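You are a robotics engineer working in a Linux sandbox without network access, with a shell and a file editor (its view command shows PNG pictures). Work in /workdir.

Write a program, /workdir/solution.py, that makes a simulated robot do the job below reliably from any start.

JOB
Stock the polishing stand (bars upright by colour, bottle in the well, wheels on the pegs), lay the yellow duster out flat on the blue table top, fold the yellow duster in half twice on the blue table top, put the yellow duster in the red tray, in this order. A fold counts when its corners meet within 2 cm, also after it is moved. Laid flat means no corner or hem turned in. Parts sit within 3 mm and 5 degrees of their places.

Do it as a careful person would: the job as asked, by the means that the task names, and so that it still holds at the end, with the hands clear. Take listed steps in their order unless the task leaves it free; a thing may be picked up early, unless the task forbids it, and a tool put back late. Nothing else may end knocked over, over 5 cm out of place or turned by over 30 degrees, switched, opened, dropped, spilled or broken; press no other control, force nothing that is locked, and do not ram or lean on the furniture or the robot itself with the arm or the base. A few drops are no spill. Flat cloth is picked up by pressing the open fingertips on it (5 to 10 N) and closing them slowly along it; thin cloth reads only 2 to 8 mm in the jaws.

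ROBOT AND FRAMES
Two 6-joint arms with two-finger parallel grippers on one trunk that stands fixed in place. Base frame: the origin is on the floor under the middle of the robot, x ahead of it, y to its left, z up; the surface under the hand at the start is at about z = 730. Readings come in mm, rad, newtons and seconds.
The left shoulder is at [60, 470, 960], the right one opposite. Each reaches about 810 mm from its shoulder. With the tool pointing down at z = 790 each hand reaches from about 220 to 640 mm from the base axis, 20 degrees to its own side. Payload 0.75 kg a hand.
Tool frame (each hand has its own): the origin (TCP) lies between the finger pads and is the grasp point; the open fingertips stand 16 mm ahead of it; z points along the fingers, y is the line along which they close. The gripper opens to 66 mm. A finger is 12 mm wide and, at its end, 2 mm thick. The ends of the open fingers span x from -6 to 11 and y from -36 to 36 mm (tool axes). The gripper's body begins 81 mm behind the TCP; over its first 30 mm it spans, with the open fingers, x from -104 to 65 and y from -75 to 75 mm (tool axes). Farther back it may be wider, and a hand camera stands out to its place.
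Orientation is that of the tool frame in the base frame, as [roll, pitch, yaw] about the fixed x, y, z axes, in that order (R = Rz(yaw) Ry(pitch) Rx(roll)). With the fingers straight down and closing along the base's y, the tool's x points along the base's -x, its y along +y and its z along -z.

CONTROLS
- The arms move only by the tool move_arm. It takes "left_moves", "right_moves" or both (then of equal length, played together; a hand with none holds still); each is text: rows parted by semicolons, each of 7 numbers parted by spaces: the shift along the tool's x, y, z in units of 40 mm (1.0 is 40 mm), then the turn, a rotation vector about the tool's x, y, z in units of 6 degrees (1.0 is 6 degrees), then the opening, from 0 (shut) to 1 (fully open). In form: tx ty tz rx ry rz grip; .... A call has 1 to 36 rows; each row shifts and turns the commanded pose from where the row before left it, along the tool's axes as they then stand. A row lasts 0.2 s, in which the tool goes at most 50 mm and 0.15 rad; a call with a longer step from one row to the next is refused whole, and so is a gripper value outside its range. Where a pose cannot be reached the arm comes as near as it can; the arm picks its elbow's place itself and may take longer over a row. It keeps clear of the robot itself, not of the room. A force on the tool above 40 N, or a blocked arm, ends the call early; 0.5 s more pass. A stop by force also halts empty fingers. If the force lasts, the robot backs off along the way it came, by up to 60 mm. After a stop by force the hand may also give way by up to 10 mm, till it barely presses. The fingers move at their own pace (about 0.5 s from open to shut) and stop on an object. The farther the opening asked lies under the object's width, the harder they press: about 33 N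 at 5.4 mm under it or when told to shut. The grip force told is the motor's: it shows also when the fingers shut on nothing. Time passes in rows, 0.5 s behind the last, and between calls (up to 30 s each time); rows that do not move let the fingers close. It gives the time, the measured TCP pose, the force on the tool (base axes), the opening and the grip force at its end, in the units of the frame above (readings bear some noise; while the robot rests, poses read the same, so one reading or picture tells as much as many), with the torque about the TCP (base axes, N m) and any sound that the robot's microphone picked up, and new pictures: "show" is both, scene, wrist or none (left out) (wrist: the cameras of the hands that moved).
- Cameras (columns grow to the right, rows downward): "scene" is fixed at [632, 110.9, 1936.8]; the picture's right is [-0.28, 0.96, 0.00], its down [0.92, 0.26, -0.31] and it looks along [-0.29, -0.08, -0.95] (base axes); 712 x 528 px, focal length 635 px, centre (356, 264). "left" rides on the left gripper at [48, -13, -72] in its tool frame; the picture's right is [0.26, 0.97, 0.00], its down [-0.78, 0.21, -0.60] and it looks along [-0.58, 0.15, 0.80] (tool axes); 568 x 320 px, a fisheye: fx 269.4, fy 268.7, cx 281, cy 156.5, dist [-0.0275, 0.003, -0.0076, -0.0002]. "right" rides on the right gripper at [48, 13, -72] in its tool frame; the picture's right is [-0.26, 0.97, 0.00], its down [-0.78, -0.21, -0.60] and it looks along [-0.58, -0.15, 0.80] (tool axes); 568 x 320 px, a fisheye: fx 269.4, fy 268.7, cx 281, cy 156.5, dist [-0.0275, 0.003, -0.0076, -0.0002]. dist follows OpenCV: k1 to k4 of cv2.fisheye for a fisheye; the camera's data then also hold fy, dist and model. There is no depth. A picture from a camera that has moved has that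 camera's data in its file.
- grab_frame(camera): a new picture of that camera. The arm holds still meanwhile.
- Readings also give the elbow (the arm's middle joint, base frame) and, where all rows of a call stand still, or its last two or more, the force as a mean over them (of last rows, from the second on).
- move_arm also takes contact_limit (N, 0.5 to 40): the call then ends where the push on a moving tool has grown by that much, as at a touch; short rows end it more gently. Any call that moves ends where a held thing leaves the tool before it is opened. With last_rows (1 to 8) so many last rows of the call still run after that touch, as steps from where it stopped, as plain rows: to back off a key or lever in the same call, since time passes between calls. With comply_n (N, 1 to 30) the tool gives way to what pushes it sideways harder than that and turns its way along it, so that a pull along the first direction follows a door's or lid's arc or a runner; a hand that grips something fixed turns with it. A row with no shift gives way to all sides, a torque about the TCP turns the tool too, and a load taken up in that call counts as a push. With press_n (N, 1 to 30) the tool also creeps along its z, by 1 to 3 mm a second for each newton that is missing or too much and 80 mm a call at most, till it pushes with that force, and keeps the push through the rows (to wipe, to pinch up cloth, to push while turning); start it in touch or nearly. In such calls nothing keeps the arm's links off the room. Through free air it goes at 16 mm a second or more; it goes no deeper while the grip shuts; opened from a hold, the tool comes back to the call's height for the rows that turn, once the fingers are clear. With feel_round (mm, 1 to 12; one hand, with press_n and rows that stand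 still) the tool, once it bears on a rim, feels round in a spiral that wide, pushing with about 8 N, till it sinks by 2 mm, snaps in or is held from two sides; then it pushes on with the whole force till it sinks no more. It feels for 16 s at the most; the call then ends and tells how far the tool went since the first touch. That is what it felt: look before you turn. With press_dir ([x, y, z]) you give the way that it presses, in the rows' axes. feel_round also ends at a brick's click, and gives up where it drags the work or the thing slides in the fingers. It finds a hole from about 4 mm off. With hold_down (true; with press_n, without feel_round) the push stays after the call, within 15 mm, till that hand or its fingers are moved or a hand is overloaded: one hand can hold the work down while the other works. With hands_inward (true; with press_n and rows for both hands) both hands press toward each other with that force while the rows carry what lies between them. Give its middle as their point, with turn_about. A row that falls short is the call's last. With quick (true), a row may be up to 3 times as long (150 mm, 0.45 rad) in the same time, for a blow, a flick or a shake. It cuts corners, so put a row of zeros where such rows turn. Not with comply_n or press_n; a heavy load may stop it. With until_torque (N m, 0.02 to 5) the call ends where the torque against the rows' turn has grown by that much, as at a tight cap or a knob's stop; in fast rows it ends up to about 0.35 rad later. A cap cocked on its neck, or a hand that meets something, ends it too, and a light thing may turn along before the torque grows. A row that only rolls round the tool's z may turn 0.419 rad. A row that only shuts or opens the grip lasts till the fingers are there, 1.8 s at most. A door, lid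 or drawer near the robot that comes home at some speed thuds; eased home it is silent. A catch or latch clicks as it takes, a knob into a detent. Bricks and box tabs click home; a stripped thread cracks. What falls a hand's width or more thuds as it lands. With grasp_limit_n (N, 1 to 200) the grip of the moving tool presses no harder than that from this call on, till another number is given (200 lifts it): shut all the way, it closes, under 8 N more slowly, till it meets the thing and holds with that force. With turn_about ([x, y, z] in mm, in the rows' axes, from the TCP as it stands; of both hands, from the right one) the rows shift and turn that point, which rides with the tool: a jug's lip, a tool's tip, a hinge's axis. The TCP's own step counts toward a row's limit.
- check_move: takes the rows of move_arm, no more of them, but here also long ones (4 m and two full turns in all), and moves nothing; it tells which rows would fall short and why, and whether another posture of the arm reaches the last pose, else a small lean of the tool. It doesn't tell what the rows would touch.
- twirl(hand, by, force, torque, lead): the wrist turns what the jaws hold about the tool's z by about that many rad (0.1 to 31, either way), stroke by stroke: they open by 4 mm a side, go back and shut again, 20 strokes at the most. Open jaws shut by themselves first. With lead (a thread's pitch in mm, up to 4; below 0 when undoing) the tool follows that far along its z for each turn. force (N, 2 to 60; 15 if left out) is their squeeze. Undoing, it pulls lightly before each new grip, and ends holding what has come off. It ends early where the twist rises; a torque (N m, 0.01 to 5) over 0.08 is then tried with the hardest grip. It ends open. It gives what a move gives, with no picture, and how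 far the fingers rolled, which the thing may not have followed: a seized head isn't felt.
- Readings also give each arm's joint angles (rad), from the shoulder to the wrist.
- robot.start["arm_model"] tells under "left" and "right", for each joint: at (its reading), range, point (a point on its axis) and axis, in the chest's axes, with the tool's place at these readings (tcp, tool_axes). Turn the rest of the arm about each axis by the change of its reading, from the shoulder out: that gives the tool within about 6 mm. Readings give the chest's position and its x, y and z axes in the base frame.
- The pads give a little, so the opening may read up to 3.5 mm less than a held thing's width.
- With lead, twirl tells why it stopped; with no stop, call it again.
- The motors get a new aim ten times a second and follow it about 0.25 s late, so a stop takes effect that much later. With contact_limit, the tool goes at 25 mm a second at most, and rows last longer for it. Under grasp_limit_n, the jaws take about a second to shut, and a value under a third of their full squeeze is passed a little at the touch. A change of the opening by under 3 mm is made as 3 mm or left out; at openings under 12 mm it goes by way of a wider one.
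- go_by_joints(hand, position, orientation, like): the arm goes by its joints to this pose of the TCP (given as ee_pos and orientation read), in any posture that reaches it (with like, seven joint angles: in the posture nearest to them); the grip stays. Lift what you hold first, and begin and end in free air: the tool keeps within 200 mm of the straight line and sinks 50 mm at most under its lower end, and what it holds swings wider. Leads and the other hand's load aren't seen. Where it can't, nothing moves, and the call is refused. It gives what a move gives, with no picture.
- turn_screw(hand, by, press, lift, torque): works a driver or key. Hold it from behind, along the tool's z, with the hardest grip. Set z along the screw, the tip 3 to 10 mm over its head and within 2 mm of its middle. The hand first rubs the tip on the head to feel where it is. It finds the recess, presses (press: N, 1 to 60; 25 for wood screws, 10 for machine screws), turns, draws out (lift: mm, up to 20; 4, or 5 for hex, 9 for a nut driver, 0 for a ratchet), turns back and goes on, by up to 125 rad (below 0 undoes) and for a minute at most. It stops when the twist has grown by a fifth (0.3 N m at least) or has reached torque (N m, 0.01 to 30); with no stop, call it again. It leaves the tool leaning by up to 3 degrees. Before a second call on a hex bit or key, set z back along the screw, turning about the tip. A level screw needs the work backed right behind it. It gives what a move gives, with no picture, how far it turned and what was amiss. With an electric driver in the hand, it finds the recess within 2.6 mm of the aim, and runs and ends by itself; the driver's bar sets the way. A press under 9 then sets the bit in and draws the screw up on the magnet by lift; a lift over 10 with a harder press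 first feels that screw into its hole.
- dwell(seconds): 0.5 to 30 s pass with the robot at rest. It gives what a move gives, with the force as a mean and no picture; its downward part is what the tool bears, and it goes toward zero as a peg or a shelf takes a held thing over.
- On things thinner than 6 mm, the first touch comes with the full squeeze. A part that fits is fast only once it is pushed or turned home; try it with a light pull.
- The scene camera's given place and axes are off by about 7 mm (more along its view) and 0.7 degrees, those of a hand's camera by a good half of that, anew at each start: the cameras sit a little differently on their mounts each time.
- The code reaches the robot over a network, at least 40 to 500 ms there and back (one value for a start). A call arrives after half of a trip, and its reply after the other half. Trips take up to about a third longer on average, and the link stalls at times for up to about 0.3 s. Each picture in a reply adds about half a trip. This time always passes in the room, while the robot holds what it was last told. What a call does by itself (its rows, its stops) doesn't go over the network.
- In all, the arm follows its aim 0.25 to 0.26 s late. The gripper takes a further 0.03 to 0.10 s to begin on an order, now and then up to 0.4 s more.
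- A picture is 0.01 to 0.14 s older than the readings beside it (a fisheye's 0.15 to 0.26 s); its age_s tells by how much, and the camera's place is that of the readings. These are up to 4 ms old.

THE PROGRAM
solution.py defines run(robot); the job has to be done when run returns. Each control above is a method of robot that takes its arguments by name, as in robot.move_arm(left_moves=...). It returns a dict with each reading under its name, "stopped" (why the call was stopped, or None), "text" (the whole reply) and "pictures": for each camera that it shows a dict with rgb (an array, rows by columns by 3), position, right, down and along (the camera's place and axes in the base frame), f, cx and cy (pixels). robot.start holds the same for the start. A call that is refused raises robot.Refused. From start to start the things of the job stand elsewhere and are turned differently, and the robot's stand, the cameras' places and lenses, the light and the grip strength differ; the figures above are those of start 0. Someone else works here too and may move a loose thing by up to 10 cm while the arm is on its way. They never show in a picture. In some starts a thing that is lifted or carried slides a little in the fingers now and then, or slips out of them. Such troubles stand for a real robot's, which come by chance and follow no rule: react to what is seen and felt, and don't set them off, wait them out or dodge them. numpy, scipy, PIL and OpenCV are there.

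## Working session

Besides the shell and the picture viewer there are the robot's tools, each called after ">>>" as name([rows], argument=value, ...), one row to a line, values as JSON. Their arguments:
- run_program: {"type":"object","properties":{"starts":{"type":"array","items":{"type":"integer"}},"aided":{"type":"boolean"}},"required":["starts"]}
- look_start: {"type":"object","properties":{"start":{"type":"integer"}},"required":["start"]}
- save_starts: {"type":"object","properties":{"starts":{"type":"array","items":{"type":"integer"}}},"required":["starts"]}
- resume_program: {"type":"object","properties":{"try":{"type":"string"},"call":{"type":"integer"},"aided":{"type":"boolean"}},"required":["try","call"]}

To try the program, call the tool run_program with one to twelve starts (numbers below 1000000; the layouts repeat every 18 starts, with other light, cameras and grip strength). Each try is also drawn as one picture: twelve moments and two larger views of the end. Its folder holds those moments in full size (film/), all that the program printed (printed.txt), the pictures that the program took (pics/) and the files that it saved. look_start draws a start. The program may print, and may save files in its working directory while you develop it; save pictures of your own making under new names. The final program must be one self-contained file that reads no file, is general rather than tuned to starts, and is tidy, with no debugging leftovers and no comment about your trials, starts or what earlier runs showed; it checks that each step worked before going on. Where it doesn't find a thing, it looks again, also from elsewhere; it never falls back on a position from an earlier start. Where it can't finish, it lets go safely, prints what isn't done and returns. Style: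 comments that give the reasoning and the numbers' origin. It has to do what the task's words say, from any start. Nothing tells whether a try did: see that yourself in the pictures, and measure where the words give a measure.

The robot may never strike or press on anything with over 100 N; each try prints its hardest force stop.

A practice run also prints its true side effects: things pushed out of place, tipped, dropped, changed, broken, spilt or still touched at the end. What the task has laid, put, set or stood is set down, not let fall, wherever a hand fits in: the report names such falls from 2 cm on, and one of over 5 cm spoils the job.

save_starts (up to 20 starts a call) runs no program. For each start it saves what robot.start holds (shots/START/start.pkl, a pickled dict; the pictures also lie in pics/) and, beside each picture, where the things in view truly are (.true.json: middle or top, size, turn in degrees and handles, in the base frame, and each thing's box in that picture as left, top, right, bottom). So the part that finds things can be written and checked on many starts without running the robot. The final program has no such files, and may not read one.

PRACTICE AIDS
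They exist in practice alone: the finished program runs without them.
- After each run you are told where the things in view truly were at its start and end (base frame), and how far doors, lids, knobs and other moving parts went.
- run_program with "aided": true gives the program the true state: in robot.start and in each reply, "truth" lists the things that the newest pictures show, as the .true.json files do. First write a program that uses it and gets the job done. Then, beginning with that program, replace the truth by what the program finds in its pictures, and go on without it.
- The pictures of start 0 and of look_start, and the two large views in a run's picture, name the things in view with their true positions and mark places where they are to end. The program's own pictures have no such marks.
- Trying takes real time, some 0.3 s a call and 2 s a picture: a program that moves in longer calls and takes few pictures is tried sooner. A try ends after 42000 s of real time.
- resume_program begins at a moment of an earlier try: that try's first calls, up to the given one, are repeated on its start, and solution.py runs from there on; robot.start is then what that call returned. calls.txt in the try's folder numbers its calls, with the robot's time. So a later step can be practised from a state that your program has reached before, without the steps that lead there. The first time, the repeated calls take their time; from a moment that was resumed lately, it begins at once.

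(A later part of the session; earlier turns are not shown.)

```bash
cd /workdir && ls && wc -l src/* && cat src/80_fold.py
```

```text
__pycache__
b.sh
build.py
dev
kin0.py
mont.py
pics
runs
shots
sim
solution.py
src
src_old1
src_old10
src_old11
src_old12
src_old13
src_old2
src_old3
src_old4
src_old5
src_old6
src_old7
src_old8
src_old9
start0
v
zoom.py
   103 src/00_head.py
   234 src/10_arm.py
   219 src/20_vision.py
   313 src/30_world.py
   218 src/40_parts.py
    78 src/45_room.py
   365 src/50_stock.py
   219 src/55_cloth.py
   266 src/60_hands.py
   342 src/70_duster.py
   176 src/80_fold.py
    35 src/90_job.py
  2568 total
# ---------------------------------------------------------------- folding, and the tray
#
# A pinch on the table gets only the top layer. So the doubled duster is laid with its left end on the tray's rim,
# where a finger can get under it, and the second fold leaves a bulge that serves the same purpose.

HALF = SIDE / 2
SPINE_SPAN = 46.0                       # a pinch this wide bends the duster sharply where the first fold is to be
IN_JAWS = 13.0                          # so much of that fold's bend stands in the jaws
# How far before their end, and how high, the fingertips go as they lay the doubled duster. The hems touch down on a
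# shallow ramp, so that the table sweeps curled corners open. Then comes the arc that keeps a dragging chain just taut.
DOUBLE_LAY = [(155, HALF + 14), (155, HALF - 7), (94, 110), (61, 81), (28, 48), (3, 23), (0, 20)]
OVERHANG = 22.0                         # enough for a grip; more would sag into the tray
RAMP_LOSS = 2.0                         # what the ramp up to the rim takes of the length, less the hems' roundness
SCOOP = 19.0                            # a finger that goes deeper under the packet pushes its layers along
GAPE = 40.0


def gliding(arm, stations, speed):
    """A path from where a hand stands through stations. Each has a point for the fingertips and, in degrees,
    the heading, the lean, and how far the fingers trail behind as the hand goes to its left."""
    heading, pitch, back = Rotation.from_matrix(arm.pose.R @ DOWN).as_euler("ZXY", degrees=True)
    rows = paced([(*tips(arm), heading, -back, -pitch), *((*point, *angles) for point, *angles in stations)], speed)
    return [tips_at(row[:3], *row[3:] * (DEG, DEG, -DEG)) for row in rows[1:]]


def levelled(pose, point):
    """A hand that leans as at this pose, but with its jaws level and its fingertips at a point."""
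    heading, _, back = Rotation.from_matrix(pose.R @ DOWN).as_euler("ZXY")
    return tips_at(point, heading, -back)


def gaping(shut, width, way=UP):
    """The pose at which only the finger on the side `way` has moved to open the jaws to a width."""
    return shut.moved(width / 2 * shut.R[:, 1] * np.sign(shut.R[:, 1] @ way))


K = dict(side=69, over=3, dR=-2, low=20, spy=False)  # dbg


class Folder(Spreader):

    def rim_before(self, point):
        """The nearest point of the outer edge of the tray's rim along the lane."""
        return self.tray((self.tray.inv()(at(point, 0))[0], -TRAY_HALF, 0))[:2]

    def fold_first(self, cloth):
        """Lift the duster by its middle line, so that the halves hang down evenly and no corner is bent in the jaws.
        Then draw it onto the table toward the robot, with the hems trailing."""
        _, ahead, _ = cloth.frame()
        corners = cloth.quad()
        right, left = (corners[np.argsort(side * corners @ left_of(ahead))[:2]].mean(0) for side in (1, -1))
        across = unit(left - right)
        # The near half comes to lie underneath, where the fold's bend takes 7 mm more of it.
        centre, width = cloth.chord((left + right) / 2 + 3.5 * ahead, across, 24)
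        pair = self.best_pair(*(self.pinch_options(arm, centre + (side * (width / 2 - 13) + 2) * across, across, (0,), SPINE_SPAN)
                                for arm, side in zip(self.arms, (1, -1))))
        if not pair:
            self.slide(cloth, -angle_of(ahead), self.bed - (5, 8))
            raise Lost
        # The slack that the duster lay with is drawn out, so that the fold runs straight between the hands.
        apart = self.pinch_both(*pair[1:], SPINE_SPAN, together=True) + np.clip(0.7 * (SIDE - width), 0, 6)
        goals = {arm: arm.pose.raised(TABLE_Z + 32 - tips(arm)[2]) for arm in self.arms}
        for _ in range(2):              # the aims have crept under the table top, so the first call falls short
            self.bear({arm: line(arm.pose, goal, 10) for arm, goal in goals.items()})
        x = max(PLATFORM_X + 140, self.tray.p[0] - TRAY_HALF + 5)
        end, here = np.array([x, self.rim_before((x + 60, 0))[1] + OVERHANG + RAMP_LOSS - HALF]), (tips(self.left) + tips(self.right)) / 2
        points = [at(here, 70), at(here, HALF + 26), *(at(end + step * X, height + TRAY_RIM / 2) for step, height in DOUBLE_LAY)]
        self.carry_both(points[:4], apart, 15, slope=TRAY_RIM / apart)
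        self.carry_both(points[4:], apart, 22, slope=TRAY_RIM / apart)
        # The rear fingers stay while the jaws open, and then stroke down what stood in them.
        widths = (13.0, 32.0, 50.0)
        self.play({arm: [arm.pose.moved((-width / 2, 0, 0)) for width in widths] for arm in self.arms}, dict.fromkeys(self.arms, widths))
        self.play({arm: through([arm.pose, *(levelled(arm.pose, at(tips(arm)[:2] - 28 * X, floor + height)) for height in (12, 70))], 10)
                   for arm, floor in zip(self.arms, (TRAY_RIM, 0))})

    def strip_ends(self, cloth):
        """The point at which the strip's middle line crosses the rim, and its right end. Both are taken from the
        open edge, on which the corners lie."""
        middle, ahead, _ = cloth.frame()
        left = left_of(ahead)
        on_rim = middle + (self.rim_before(middle) - middle) @ left * left
        crossing = cloth_in(cloth.view, TRAY_RIM + 2).edge(on_rim - 14 * left, ahead, 8) + 14 * left - K["side"] * ahead
        return crossing, cloth.edge(cloth.edge(middle - (HALF - 26) * left, ahead, 15) - K["side"] * ahead, -left, 40)

    def overhang(self, cloth):
        return SIDE - RAMP_LOSS - norm(np.subtract(*self.strip_ends(cloth)))

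    def fold_second(self, cloth):
        """Take both layers flat between the fingers where they overhang the rim, and lay that end on the other."""
        arm, (crossing, right) = self.left, self.strip_ends(cloth)
        ahead = cloth.frame()[1]
        left, heading = left_of(ahead), angle_of(ahead)

        def hand(inside, height, width):
            return gaping(tips_at(at(crossing + inside * left, height), heading, 0, -45 * DEG), max(width, 6))

        note("overhang", self.overhang(cloth), "skew", (crossing - right) @ ahead)
        self.fly(arm, hand(45, 80, GAPE), opening=GAPE)
        self.go(arm, hand(45, 12, GAPE), hand(14, 9, GAPE), speed=12)
        widths = closing(GAPE, 7)
        self.play({arm: [hand(11, np.interp(width, (13, GAPE), (TRAY_RIM + 3, 9)), width) for width in widths]}, {arm: widths})
        self.check_hold(arm)
        # The end may sag, so the length of the duster tells better than the picture how deep the grip is.
        held = tips(arm)[:2]
        depth, skew = SIDE - RAMP_LOSS - (held - right) @ left, (crossing - right) @ ahead
        hinge = right + (held - crossing) @ ahead * ahead + HALF * left
        radius, goal = HALF - depth + K["dR"], at(hinge - (HALF - depth + K["over"]) * left, K["low"])
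        # The fingers turn with the end as far as the arm's reach allows, lest they crease it.
        last = max(pitch for pitch in range(-30, 41, 2) if pitch == -30 or arm.room(tips_at(goal - (0, 25, 0), heading, 0, pitch * DEG)) > 0.02)
        note("grip", arm.width, "depth", depth, "last", last)
        stations = [(at(hinge + radius * np.cos(angle * DEG) * left + skew * max(0.0, 1 - angle / 70) * ahead,
                        radius * np.sin(angle * DEG) + LAYER * (1 + angle / 90)), heading / DEG, 0, np.interp(angle, (40, 90, 130), (45, 0, -last)))
                    for angle in (25, 45, 70, 90, 115, 140, 160)]
        self.bear({arm: gliding(arm, stations + [(goal, heading / DEG, 0, -last)], 14)})
        note("laid", arm.width, tips(arm) - goal)
        # The finger under the end is drawn out, and the other one strokes the end down.
        out, low = np.r_[-left, 0], tips(arm)[2]
        opened = [gaping(arm.pose, width, -out) for width in (13, 20)]
        self.play({arm: opened}, {arm: (13, 20)})
        self.go(arm, opened[-1].moved(24 * out + (TABLE_Z + 15 - low) * UP), opened[-1].moved(28 * out + 50 * UP), speed=10)

    def into_tray(self, cloth):
        """Take the packet by its second fold, which bulges so that a slanting finger slides under it, and draw it
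        over the rim into the tray. Hung up, its layers would shift on each other."""
        arm, (middle, ahead, size) = self.left, cloth.frame()
        out, widths = np.r_[left_of(ahead), 0], closing(GAPE, 7)
        # Any lower, the fingertip would stick on the table.
        shut = tips_at(at(middle, 4.5) + (size[1] / 2 - SCOOP) * out, angle_of(ahead), -8 * DEG, -38 * DEG)
        before = gaping(shut, GAPE).moved((SCOOP + 10) * out)
        note("scoop", arm.room(before), arm.room(shut), self.obstacles().clearance(before(hand_points(40))), self.obstacles().clearance(shut(hand_points(6))))
        self.fly(arm, before.raised(60), opening=GAPE)
        self.go(arm, before.raised(4), speed=15)
        self.settle({arm: before})
        if K["spy"]: wpeek(self, "before")  # dbg
        self.go(arm, gaping(shut, GAPE), speed=6)
        if K["spy"]: wpeek(self, "under")  # dbg
        self.play({arm: [gaping(shut, max(width, 6)) for width in widths]}, {arm: widths})
        if K["spy"]: wpeek(self, "held")  # dbg
        self.check_hold(arm)
        way, heading = self.tray.R[:2, 1], self.tray.yaw / DEG
        end = self.tray.p[:2] + (HALF / 2 - SCOOP + 10) * way
        stations = [(at(tips(arm)[:2] + 12 * way, 40), angle_of(ahead) / DEG, -8, 38)]
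        stations += [(at(end - step * way, height), heading, -8, trail)
                     for step, height, trail in ((170, 70, 30), (70, 70, 28), (15, 36, 28), (0, 15, 25))]
        self.bear({arm: gliding(arm, stations[:2], 14)})  # dbg
        if K["spy"]: wpeek(self, "lifted"); stations = stations[2:]  # dbg
        self.bear({arm: gliding(arm, stations, 14)})
        if K["spy"]: wpeek(self, "laid")  # dbg
        self.let_go(arm)

    def in_tray(self, cloth):
        return np.abs(self.tray.inv()(np.c_[cloth.outline, np.zeros(len(cloth.outline))])[:, :2]).max() < TRAY_HALF

    def fold_and_stow(self, cloth):
        """Take the flat duster through both folds and into the tray. False if it has to be spread anew."""
        # Each step with the height at which the outline then lies, and the test that it has to pass.
        steps = [(self.fold_first, 2 * LAYER, lambda cloth: cloth.folded(SIDE) and abs(self.overhang(cloth) - OVERHANG - 4) < 16),
                 (self.fold_second, 3 * LAYER, lambda cloth: cloth.folded(HALF)),
                 (self.into_tray, 3 * LAYER + TRAY_FLOOR, lambda cloth: cloth.folded(HALF) and self.in_tray(cloth))]
        as_before = lambda cloth: cloth.flat(BLUNT + 4)
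        for step, height, worked in steps:
            for _ in range(4):
                try:
                    step(cloth)
                except Lost:
                    note("LOST", step.__name__, [l.split(", in ")[1] for l in traceback.format_exc().split("\n") if ", in " in l][1:])
                    pass
                self.release()
                cloth = self.duster(height)
                report(self, step.__name__, cloth, worked(cloth))  # dbg
                if worked(cloth) or not as_before(cloth):
                    break
            if not worked(cloth):
                return False
            as_before = worked
        return True
```

```bash
cd /workdir && cat src/90_job.py && cat dev/main_g.py && cat build.py && cat b.sh && cat sim/r4.py
```

```text
# ---------------------------------------------------------------- the job

def see_to_stand(world):
    """Stock the stand. Returns what isn't done."""
    try:
        world.stock()
    except Failed as reason:
        world.park()
        return [str(reason)]
    return []


def see_to_duster(world):
    """Spread, fold and stow the duster, anew if a fold comes out untidy. Returns what isn't done."""
    try:
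        while not world.fold_and_stow(world.spread()):
            pass
    except (Failed, Lost):
        return ["the duster is not folded twice and in the tray"]
    return []


def run(robot):
    world = Folder(robot)
    try:
        world.calibrate()
        if not any(world.find_tray(world.look()) for _ in range(3)):
            raise Failed("the tray was not found")
        see_to_stand(world)
        # The duster has been swung about beside the stand, so that is checked once more in the end.
        undone = see_to_duster(world) + see_to_stand(world)
    except (Failed, robot.Refused) as reason:
        undone = ["the job: %s" % reason]
    for words in undone:
        print("Not done:", words)
import resource
PEEK = False
LIMIT = 25 * 60
_next = Spreader.next_move
def _limited(self, cloth, done):
    if time.time() - _STATE['w0'] > LIMIT: raise Failed('time')
    return _next(self, cloth, done)
Spreader.next_move = _limited
K['spy'] = True
def run(robot):
    path = resumed(robot)
    w = restore(Folder, robot, path) if path else Folder(Spy(robot))
    try:
        if not path:
            w.calibrate(); w.find_tray(w.look()); note('STOCKED', see_to_stand(w)); checkpoint(w)
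        while not w.fold_and_stow(w.spread()):
            c = w.duster()
            if c.frame()[2].max() < 180:
                if not w.in_tray(c): w.into_tray(c); rel(w, 'into_tray')
                break
        finish(w)
        note('STAND', see_to_stand(w), 'RSS', resource.getrusage(0).ru_maxrss // 1024)
    except Exception:
        note(traceback.format_exc())
import sys,glob,re
parts=sorted(glob.glob('/workdir/src/*.py'))
txt='\n\n'.join(open(p).read().strip('\n')+'\n' for p in parts)
open('/workdir/dev/lib.py','w').write(txt)
if len(sys.argv)>1:
    txt+='\n\n'+open('/workdir/dev/debug.py').read()+'\n\n'+open(sys.argv[1]).read()
else:
    txt='\n'.join(l for l in txt.split('\n') if not (l.endswith('# dbg') or re.match(r'\s*(note|cloth_truth|checkpoint|spy_corner)\(',l)))
    compile(txt,'solution','exec')
open('/workdir/solution.py','w').write(txt)
#!/bin/sh
cat dev/exp.py dev/folds.py dev/$1.py > /tmp/main.py && python3 build.py /tmp/main.py
from r3 import *
def wp(name):
    """(inside, z, width, pitch) of the lower tip for each row"""
    if name=='V0': return [(-10,3,40,38)]+[(d,3,40,38) for d in (-4,2,8,14,19)]+[(19,3+2*(w<14),w,38) for w in (31,22,13,0,0)]
    if name[0]=='D':
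        u,p,z=map(float,name[1:].split('_')); return [(u-max(w,7)*np.cos(p*DEG),z+2*(w<13),w,p) for w in (44,38,32,27,22,17,13,0,0)]
def trial(k,over,name,muf,film):
    r,P=packet(k,over); w=r.w; a=w.left; r.s.P['muf']=muf; M=vert(r,-73,0); y0=M[1]+2; l0=lay(r); h0=heights(r)
    pose=lambda d,z,wd,p: gaping(tips_at(np.array([M[0],y0-d,730+z]),0,-8*DEG,-p*DEG),max(wd,7))
    W=wp(name); r.fly(a,pose(*W[0]).raised(20),opening=W[0][2]); fr=[]
    for q in W: r.play({a:[pose(*q)]},{a:[q[2]]}); fr.append(section(r,y0))
    p,R,_=r.s.hand('left'); dep=[round(float(((vert(r,-73,b)-p)@R)[2]*-1+16)) for b in (-24.3,0,24.3)]; l1=lay(r); wd=a.width
    if wd:
        P0=a.pose; r.play({a:[P0.moved(np.array([0,y,z])) for y,z in ((3,8),(8,20),(15,32),(28,40),(42,40),(54,28),(62,14),(64,6))]}); fr.append(section(r,y0+64)); r.play({a:[a.pose]*2},{a:24})
    r.park(); r.s.row({},0.3); fr.append(section(r,y0+64*(wd>0)))
    print(k,over,name,muf,h0,l0,'jaws',wd,'depths',dep,l1,lay(r),flush=True); film+=[fr[i] for i in (0,3,5,7,-2,-1)]
if __name__=='__main__':
    film=[]
    for k,over in eval(sys.argv[1]):
        for name in sys.argv[2].split(','):
            for muf in eval(sys.argv[3]): trial(k,over,name,muf,film)
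    show(film,6,0.85,out='/workdir/v/%s.png'%sys.argv[4])
```

```bash
cd /workdir && cat src/00_head.py src/10_arm.py
```

```text
"""Stock the polishing stand, spread the duster, fold it twice and put it in the tray.

Lengths are mm, angles rad, poses in the base frame unless a name says otherwise.
"""
import copy
import itertools

import cv2
import numpy as np
from scipy.ndimage import gaussian_filter1d, map_coordinates
from scipy.optimize import least_squares
from scipy.spatial.transform import Rotation

TABLE_Z = 730.0
TABLE_HALF = np.array([240.0, 500.0])
PLATFORM_X, PLATFORM_Z = 182.0, 836.0   # front edge and top of the slab that carries the arms
TIP = 16.0                              # the fingertips stand this far ahead of the TCP
FULL_OPEN = 66.0
UP = np.array([0.0, 0.0, 1.0])
DOWN = np.diag([-1.0, 1.0, -1.0])       # fingers down, closing along y, hand camera on the robot's side
DEG = np.pi / 180


class Failed(Exception):
    """A step could not be done."""


def rot_z(angle):
    c, s = np.cos(angle), np.sin(angle)
    return np.array([[c, -s, 0.0], [s, c, 0.0], [0.0, 0.0, 1.0]])


def rot_y(angle):
    c, s = np.cos(angle), np.sin(angle)
    return np.array([[c, 0.0, s], [0.0, 1.0, 0.0], [-s, 0.0, c]])


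def rot(vector):
    return cv2.Rodrigues(np.asarray(vector, float))[0]


def rotvec(matrix):
    return Rotation.from_matrix(matrix).as_rotvec()


def wrap(angle, period=2 * np.pi):
    return (angle + period / 2) % period - period / 2


def unit(vector):
    return vector / (np.linalg.norm(vector, axis=-1, keepdims=True) + 1e-12)


def norm(vector):
    return np.linalg.norm(vector, axis=-1)


def at(xy, height):
    """The point that lies `height` over the table at xy."""
    return np.array([xy[0], xy[1], TABLE_Z + height])


def hand_turn(yaw, lean=0.0):
    """Tool axes with the jaws level: `lean` swings the fingers from straight down toward heading `yaw`."""
    return rot_z(yaw) @ rot_y(-lean) @ DOWN


class Pose:
    """A rigid placement; `a * b` chains two, `a(points)` carries points into the outer frame."""

    def __init__(self, p=(0.0, 0.0, 0.0), R=np.eye(3)):
        self.p, self.R = np.array(p, float), np.array(R, float)

    def __mul__(self, other):
        return Pose(self(other.p), self.R @ other.R)

    def __call__(self, points):
        return np.asarray(points, float) @ self.R.T + self.p

    def inv(self):
        return Pose(-self.R.T @ self.p, self.R.T)

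    def moved(self, shift, turn=(0.0, 0.0, 0.0)):
        """Shifted, and turned about its own origin, along the outer axes."""
        return Pose(self.p + shift, rot(turn) @ self.R)

    def raised(self, height):
        return Pose(self.p + height * UP, self.R)

    def backed(self, distance):
        """Drawn back along its own z."""
        return Pose(self.p - distance * self.R[:, 2], self.R)

    def toward(self, other, part):
        return self.moved(part * (other.p - self.p), part * rotvec(other.R @ self.R.T))

    @property
    def yaw(self):
        return np.arctan2(self.R[1, 0], self.R[0, 0])


def on_table(x, y, yaw=0.0):
    return Pose((x, y, TABLE_Z), rot_z(yaw))
# ---------------------------------------------------------------- arms

ROW_MM, ROW_RAD = 48.0, 0.145           # just under what a row may do


class Arm:
    """One arm. Its joint angles are taken in the right arm's sense and always with the elbow up."""

    def __init__(self, name, start):
        self.name = name
        model = start["arm_model"][name]
        points, chest = np.array(model["point"]), np.array([0.0, 0.0, start["chest position"][2]])
        upper = points[3] - points[1]
        self.shoulder = points[1] + chest
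        self.upper, self.fore = norm(upper), norm(points[5] - points[3])
        self.hand = norm(np.array(model["tcp"]) - points[5])
        self.crook = np.arctan2(norm(upper[:2]), upper[2]) - model["at"][1]
        ranges = np.delete(np.array(model["range"]), 2, axis=0)
        # Stay off the joints' ends, off the stretched elbow and off the straight wrist.
        self.low = np.maximum(ranges[:, 0] + 0.08, [-9, -9, self.crook + 0.27, -2.0, 0.2, -9])
        self.high = np.minimum(ranges[:, 1] - 0.06, [9, 9, 2.75, 2.0, 9, 9])
        self.senses = np.where([1, 0, 0, 1, 0, 1], -np.sign(self.shoulder[1]), 1)      # the left arm is the mirror image
        self.offset = np.zeros(6)       # true joint angles less their readings, found by calibration
        self.side = np.zeros(6)         # the way each joint last moved, -1 to 1
        self.slack = np.zeros(3)        # how far the aim lies inside what the hand presses on
        self.aim_R = DOWN.copy()        # rows are given in the commanded axes; they start straight down
        self.opening = FULL_OPEN
        self.read(start)

    def read(self, reply):
        turn = Rotation.from_euler("xyz", reply[self.name + "_orientation"]).as_matrix()
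        self.read_pose = Pose(reply[self.name + "_ee_pos"], turn)
        self.read_q = self.solve(self.read_pose)
        self.strayed = np.abs(np.delete(reply[self.name + "_joint angles"], 2) * self.senses - self.read_q).max() > 0.4
        self.width = reply[self.name + "_width"]
        self.force = np.array(reply[self.name + "_contact_force"])

    @property
    def q(self):
        return self.read_q + self.offset

    @property
    def pose(self):
        return self.forward(self.q)

    def joints_at(self, q):
        """Elbow and wrist."""
        heading = rot_z(q[0])
        elbow = self.shoulder + heading @ rot_y(q[1] + self.crook)[:, 2] * self.upper
        return elbow, elbow + heading @ rot_y(q[1] + q[2])[:, 2] * self.fore

    def forward(self, q):
        R = rot_z(q[0]) @ rot_y(q[1] + q[2]) @ rot_z(q[3]) @ rot_y(q[4]) @ rot_z(q[5])
        return Pose(self.joints_at(q)[1] + self.hand * R[:, 2], R)

    def solve(self, pose):
        """Joint angles for a tool pose; beyond its reach the arm comes out stretched."""
        w = pose.p - self.hand * pose.R[:, 2] - self.shoulder
        cos_bend = (w @ w - self.upper ** 2 - self.fore ** 2) / (2 * self.upper * self.fore)
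        bend = np.arccos(np.clip(cos_bend, -1, 1))
        slope = np.arctan2(np.hypot(w[0], w[1]), w[2])
        slope -= np.arctan2(self.fore * np.sin(bend), self.upper + self.fore * np.cos(bend))
        heading = np.arctan2(w[1], w[0])
        M = (rot_z(heading) @ rot_y(slope + bend)).T @ pose.R
        return np.array([heading, slope - self.crook, bend + self.crook, np.arctan2(M[1, 2], M[0, 2]),
                         np.arccos(np.clip(M[2, 2], -1, 1)), np.arctan2(M[2, 1], -M[2, 0])])

    def room(self, pose):
        """How far the joint nearest to its limit stays off it; below zero the pose is out of reach."""
        q = self.solve(pose)
        return min((q - self.low).min(), (self.high - q).min())

    def play(self, q):
        """How far friction leaves each joint behind its aim: half the gap between the step responses
        in the two directions. It grows with the load, so at the shoulder with the wrist's reach."""
        reach = norm((self.joints_at(q)[1] - self.shoulder)[:2])
        return np.array([2.2, 2.5 + 0.028 * reach, 4.0, 2.0, 2.0, 1.0]) * 1e-3

    def find_aim(self):
        """Reckon the commanded axes anew, since stops change them. Parked, the hand droops 22 mrad from them."""
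        self.aim_R = rot(-0.022 * rot_z(self.q[0])[:, 1]) @ self.forward(self.read_q + self.play(self.q) * self.side).R

    def aims(self, path):
        """Poses to command so that the true hand runs through `path`, friction allowed for."""
        last, side = self.q, self.side.copy()
        poses, sides = [self.forward(self.read_q + self.play(last) * side).moved(self.slack)], [side]
        for pose in path:
            q = np.clip(self.solve(pose), self.low - 0.05, self.high + 0.05)
            side = np.clip(side + (q - last) / 1e-3, -1, 1)     # a step of 2 mrad counts as a reversal
            poses.append(self.forward(q - self.offset + self.play(q) * side))
            sides.append(side)
            last = q
        return poses, sides

    def swing(self, goal, here=None, speed=34.0):
        """A path through free air: the TCP on a straight line, the wrist unwinding as its joints must."""
        here = here or self.pose
        q0, q1 = self.solve(here), self.solve(goal)

        def along(part):
            by_joints = self.forward(q0 + part * (q1 - q0))
            return Pose(here.p + part * (goal.p - here.p), by_joints.R)

        steps = [along(part) for part in np.linspace(0, 1, 9)]
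        if min(self.room(pose) for pose in steps[1:-1]) < min(0.0, self.room(here)):
            def along(part):
                return self.forward(q0 + part * (q1 - q0))
            steps = [along(part) for part in np.linspace(0, 1, 9)]
        return [along(part) for part in eased(rows_needed(steps, speed))]


def rows_needed(poses, speed):
    pairs = list(zip(poses, poses[1:]))
    return max(sum(norm(b.p - a.p) for a, b in pairs) / speed,
               sum(norm(rotvec(b.R @ a.R.T)) for a, b in pairs) / 0.11)


def eased(rows):
    """Fractions of a way that takes `rows` rows at full speed, with a soft start and stop."""
    count = int(np.ceil(rows + (1.5 if rows > 1 else 0.5)))
    index = np.arange(count) + 0.5
    pace = np.minimum(1.0, np.minimum(index, count - index) / 1.5)
    return np.cumsum(pace) / pace.sum()


def line(start, goal, speed=30.0):
    """A straight path, `speed` mm a row at the most."""
    return [start.toward(goal, part) for part in eased(rows_needed([start, goal], speed))]


def through(poses, speed=30.0):
    return [pose for a, b in zip(poses, poses[1:]) for pose in line(a, b, speed)]


class Mover:
    """Plays paths of true tool poses on the robot."""

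    def __init__(self, robot):
        self.robot = robot
        self.left, self.right = Arm("left", robot.start), Arm("right", robot.start)
        self.arms = (self.left, self.right)

    def other(self, arm):
        return self.left if arm is self.right else self.right

    def play(self, paths, openings=None, pressing=False, **options):
        """Run {arm: poses}. `openings` gives an arm one width, or one for each pose.

        With `pressing` the path ends against something. Returns why the robot stopped, or None.
        """
        count = max(len(path) for path in paths.values())
        tracks = {}
        for arm, path in paths.items():
            widths = list(np.atleast_1d((openings or {}).get(arm, arm.opening)))
            widths += widths[-1:] * (count - len(widths))
            tracks[arm] = (*arm.aims(list(path) + [path[-1]] * (count - len(path))), widths)
        rows = {arm: [] for arm in paths}
        for i in range(count):
            pieces = max(max(norm(aims[i + 1].p - aims[i].p) / ROW_MM,
                             norm(rotvec(aims[i + 1].R @ aims[i].R.T)) / ROW_RAD)
                         for aims, _, _ in tracks.values())
            pieces = int(pieces / (3 if options.get("quick") else 1)) + 1
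            for arm, (aims, sides, widths) in tracks.items():
                step = ((aims[i + 1].p - aims[i].p) / pieces, rotvec(aims[i + 1].R @ aims[i].R.T) / pieces)
                rows[arm] += [(*step, widths[i], sides[i + 1])] * pieces
        stopped = None
        for first in range(0, len(next(iter(rows.values()))), 36):
            stopped = self.send({arm: rows[arm][first:first + 36] for arm in paths}, options)
            if stopped:
                break
        for arm, path in paths.items():
            short = path[-1].p[2] - arm.pose.p[2]
            arm.slack = min(0.0, short) * UP if pressing and not stopped else np.zeros(3)
        return stopped

    def send(self, rows, options):
        texts, turns = {}, {}
        for arm, steps in rows.items():
            R, lines, turns[arm] = arm.aim_R, [], []
            for shift, turn, width, _ in steps:
                numbers = [*(R.T @ shift / 40), *(R.T @ turn / (6 * DEG)), np.clip(width / FULL_OPEN, 0, 1)]
                lines.append(" ".join("%.5f" % number for number in numbers))
                R = rot(turn) @ R
                turns[arm].append(R)
            texts[arm.name + "_moves"] = ";".join(lines)
        reply = self.robot.move_arm(**texts, **options)
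        for arm in self.arms:
            arm.read(reply)
        for arm, steps in rows.items():
            done = -1
            if reply["stopped"]:
                words = reply["stopped"].replace(":", " ").replace(",", " ").split()
                numbers = [int(b) for a, b in zip(words, words[1:]) if a == "row" and b.isdigit()]
                done = min(numbers[0], len(steps)) - 1 if numbers else -1
            arm.aim_R, arm.opening, arm.side = turns[arm][done], steps[done][2], steps[done][3]
            if "measured" in (reply["stopped"] or "") or norm(rotvec(arm.aim_R @ arm.read_pose.R.T)) > 5 * DEG:
                arm.aim_R = arm.read_pose.R     # the robot has taken its aim back to where it stands
        return reply["stopped"]

    def regain_posture(self, arm, goal):
        """Bring an arm whose elbow or wrist has flipped over to a goal in free air, in the posture that all plans assume."""
        q = arm.solve(goal)
        try:
            arm.read(self.robot.go_by_joints(hand=arm.name, position=goal.p.tolist(), like=np.insert(q * arm.senses, 2, 0).tolist(),
                                             orientation=Rotation.from_matrix(goal.R).as_euler("xyz").tolist()))
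        except self.robot.Refused:
            return
        arm.aim_R, arm.slack = goal.R, np.zeros(3)

    def go(self, arm, *goals, speed=30.0, opening=None, **options):
        """Straight lines through the goals."""
        openings = None if opening is None else {arm: opening}
        return self.play({arm: through([arm.pose, *goals], speed)}, openings, **options)

    def hold_still(self, openings, rows=1, **options):
        """Rows without motion, in which the fingers go to {arm: width, or one width for each row}."""
        steps = {arm: [(np.zeros(3), np.zeros(3), width, arm.side) for width in np.resize(widths, rows)]
                 for arm, widths in openings.items()}
        return self.send(steps, options)

    def press(self, arm, force, way):
        """Creep straight down, by about `way` mm, till the hand pushes with `force`."""
        rows = min(36, int(max(0.0, way) / 3.2) + 4)        # through the air it creeps 16 mm a second
        self.play({arm: [arm.pose.raised(-1.5)] * rows}, pressing=True,
                  press_n=force, press_dir=list(arm.aim_R.T @ -UP))

    def settle(self, goals, within=1.2, tries=3):
        """Correct what friction has left between the hands and their goals."""
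        for _ in range(tries):
            off = {arm: [goal] for arm, goal in goals.items()
                   if norm((arm.pose.p - goal.p) * [1, 1, 0.5]) > within}
            if not off:
                return
            self.play(off)
```

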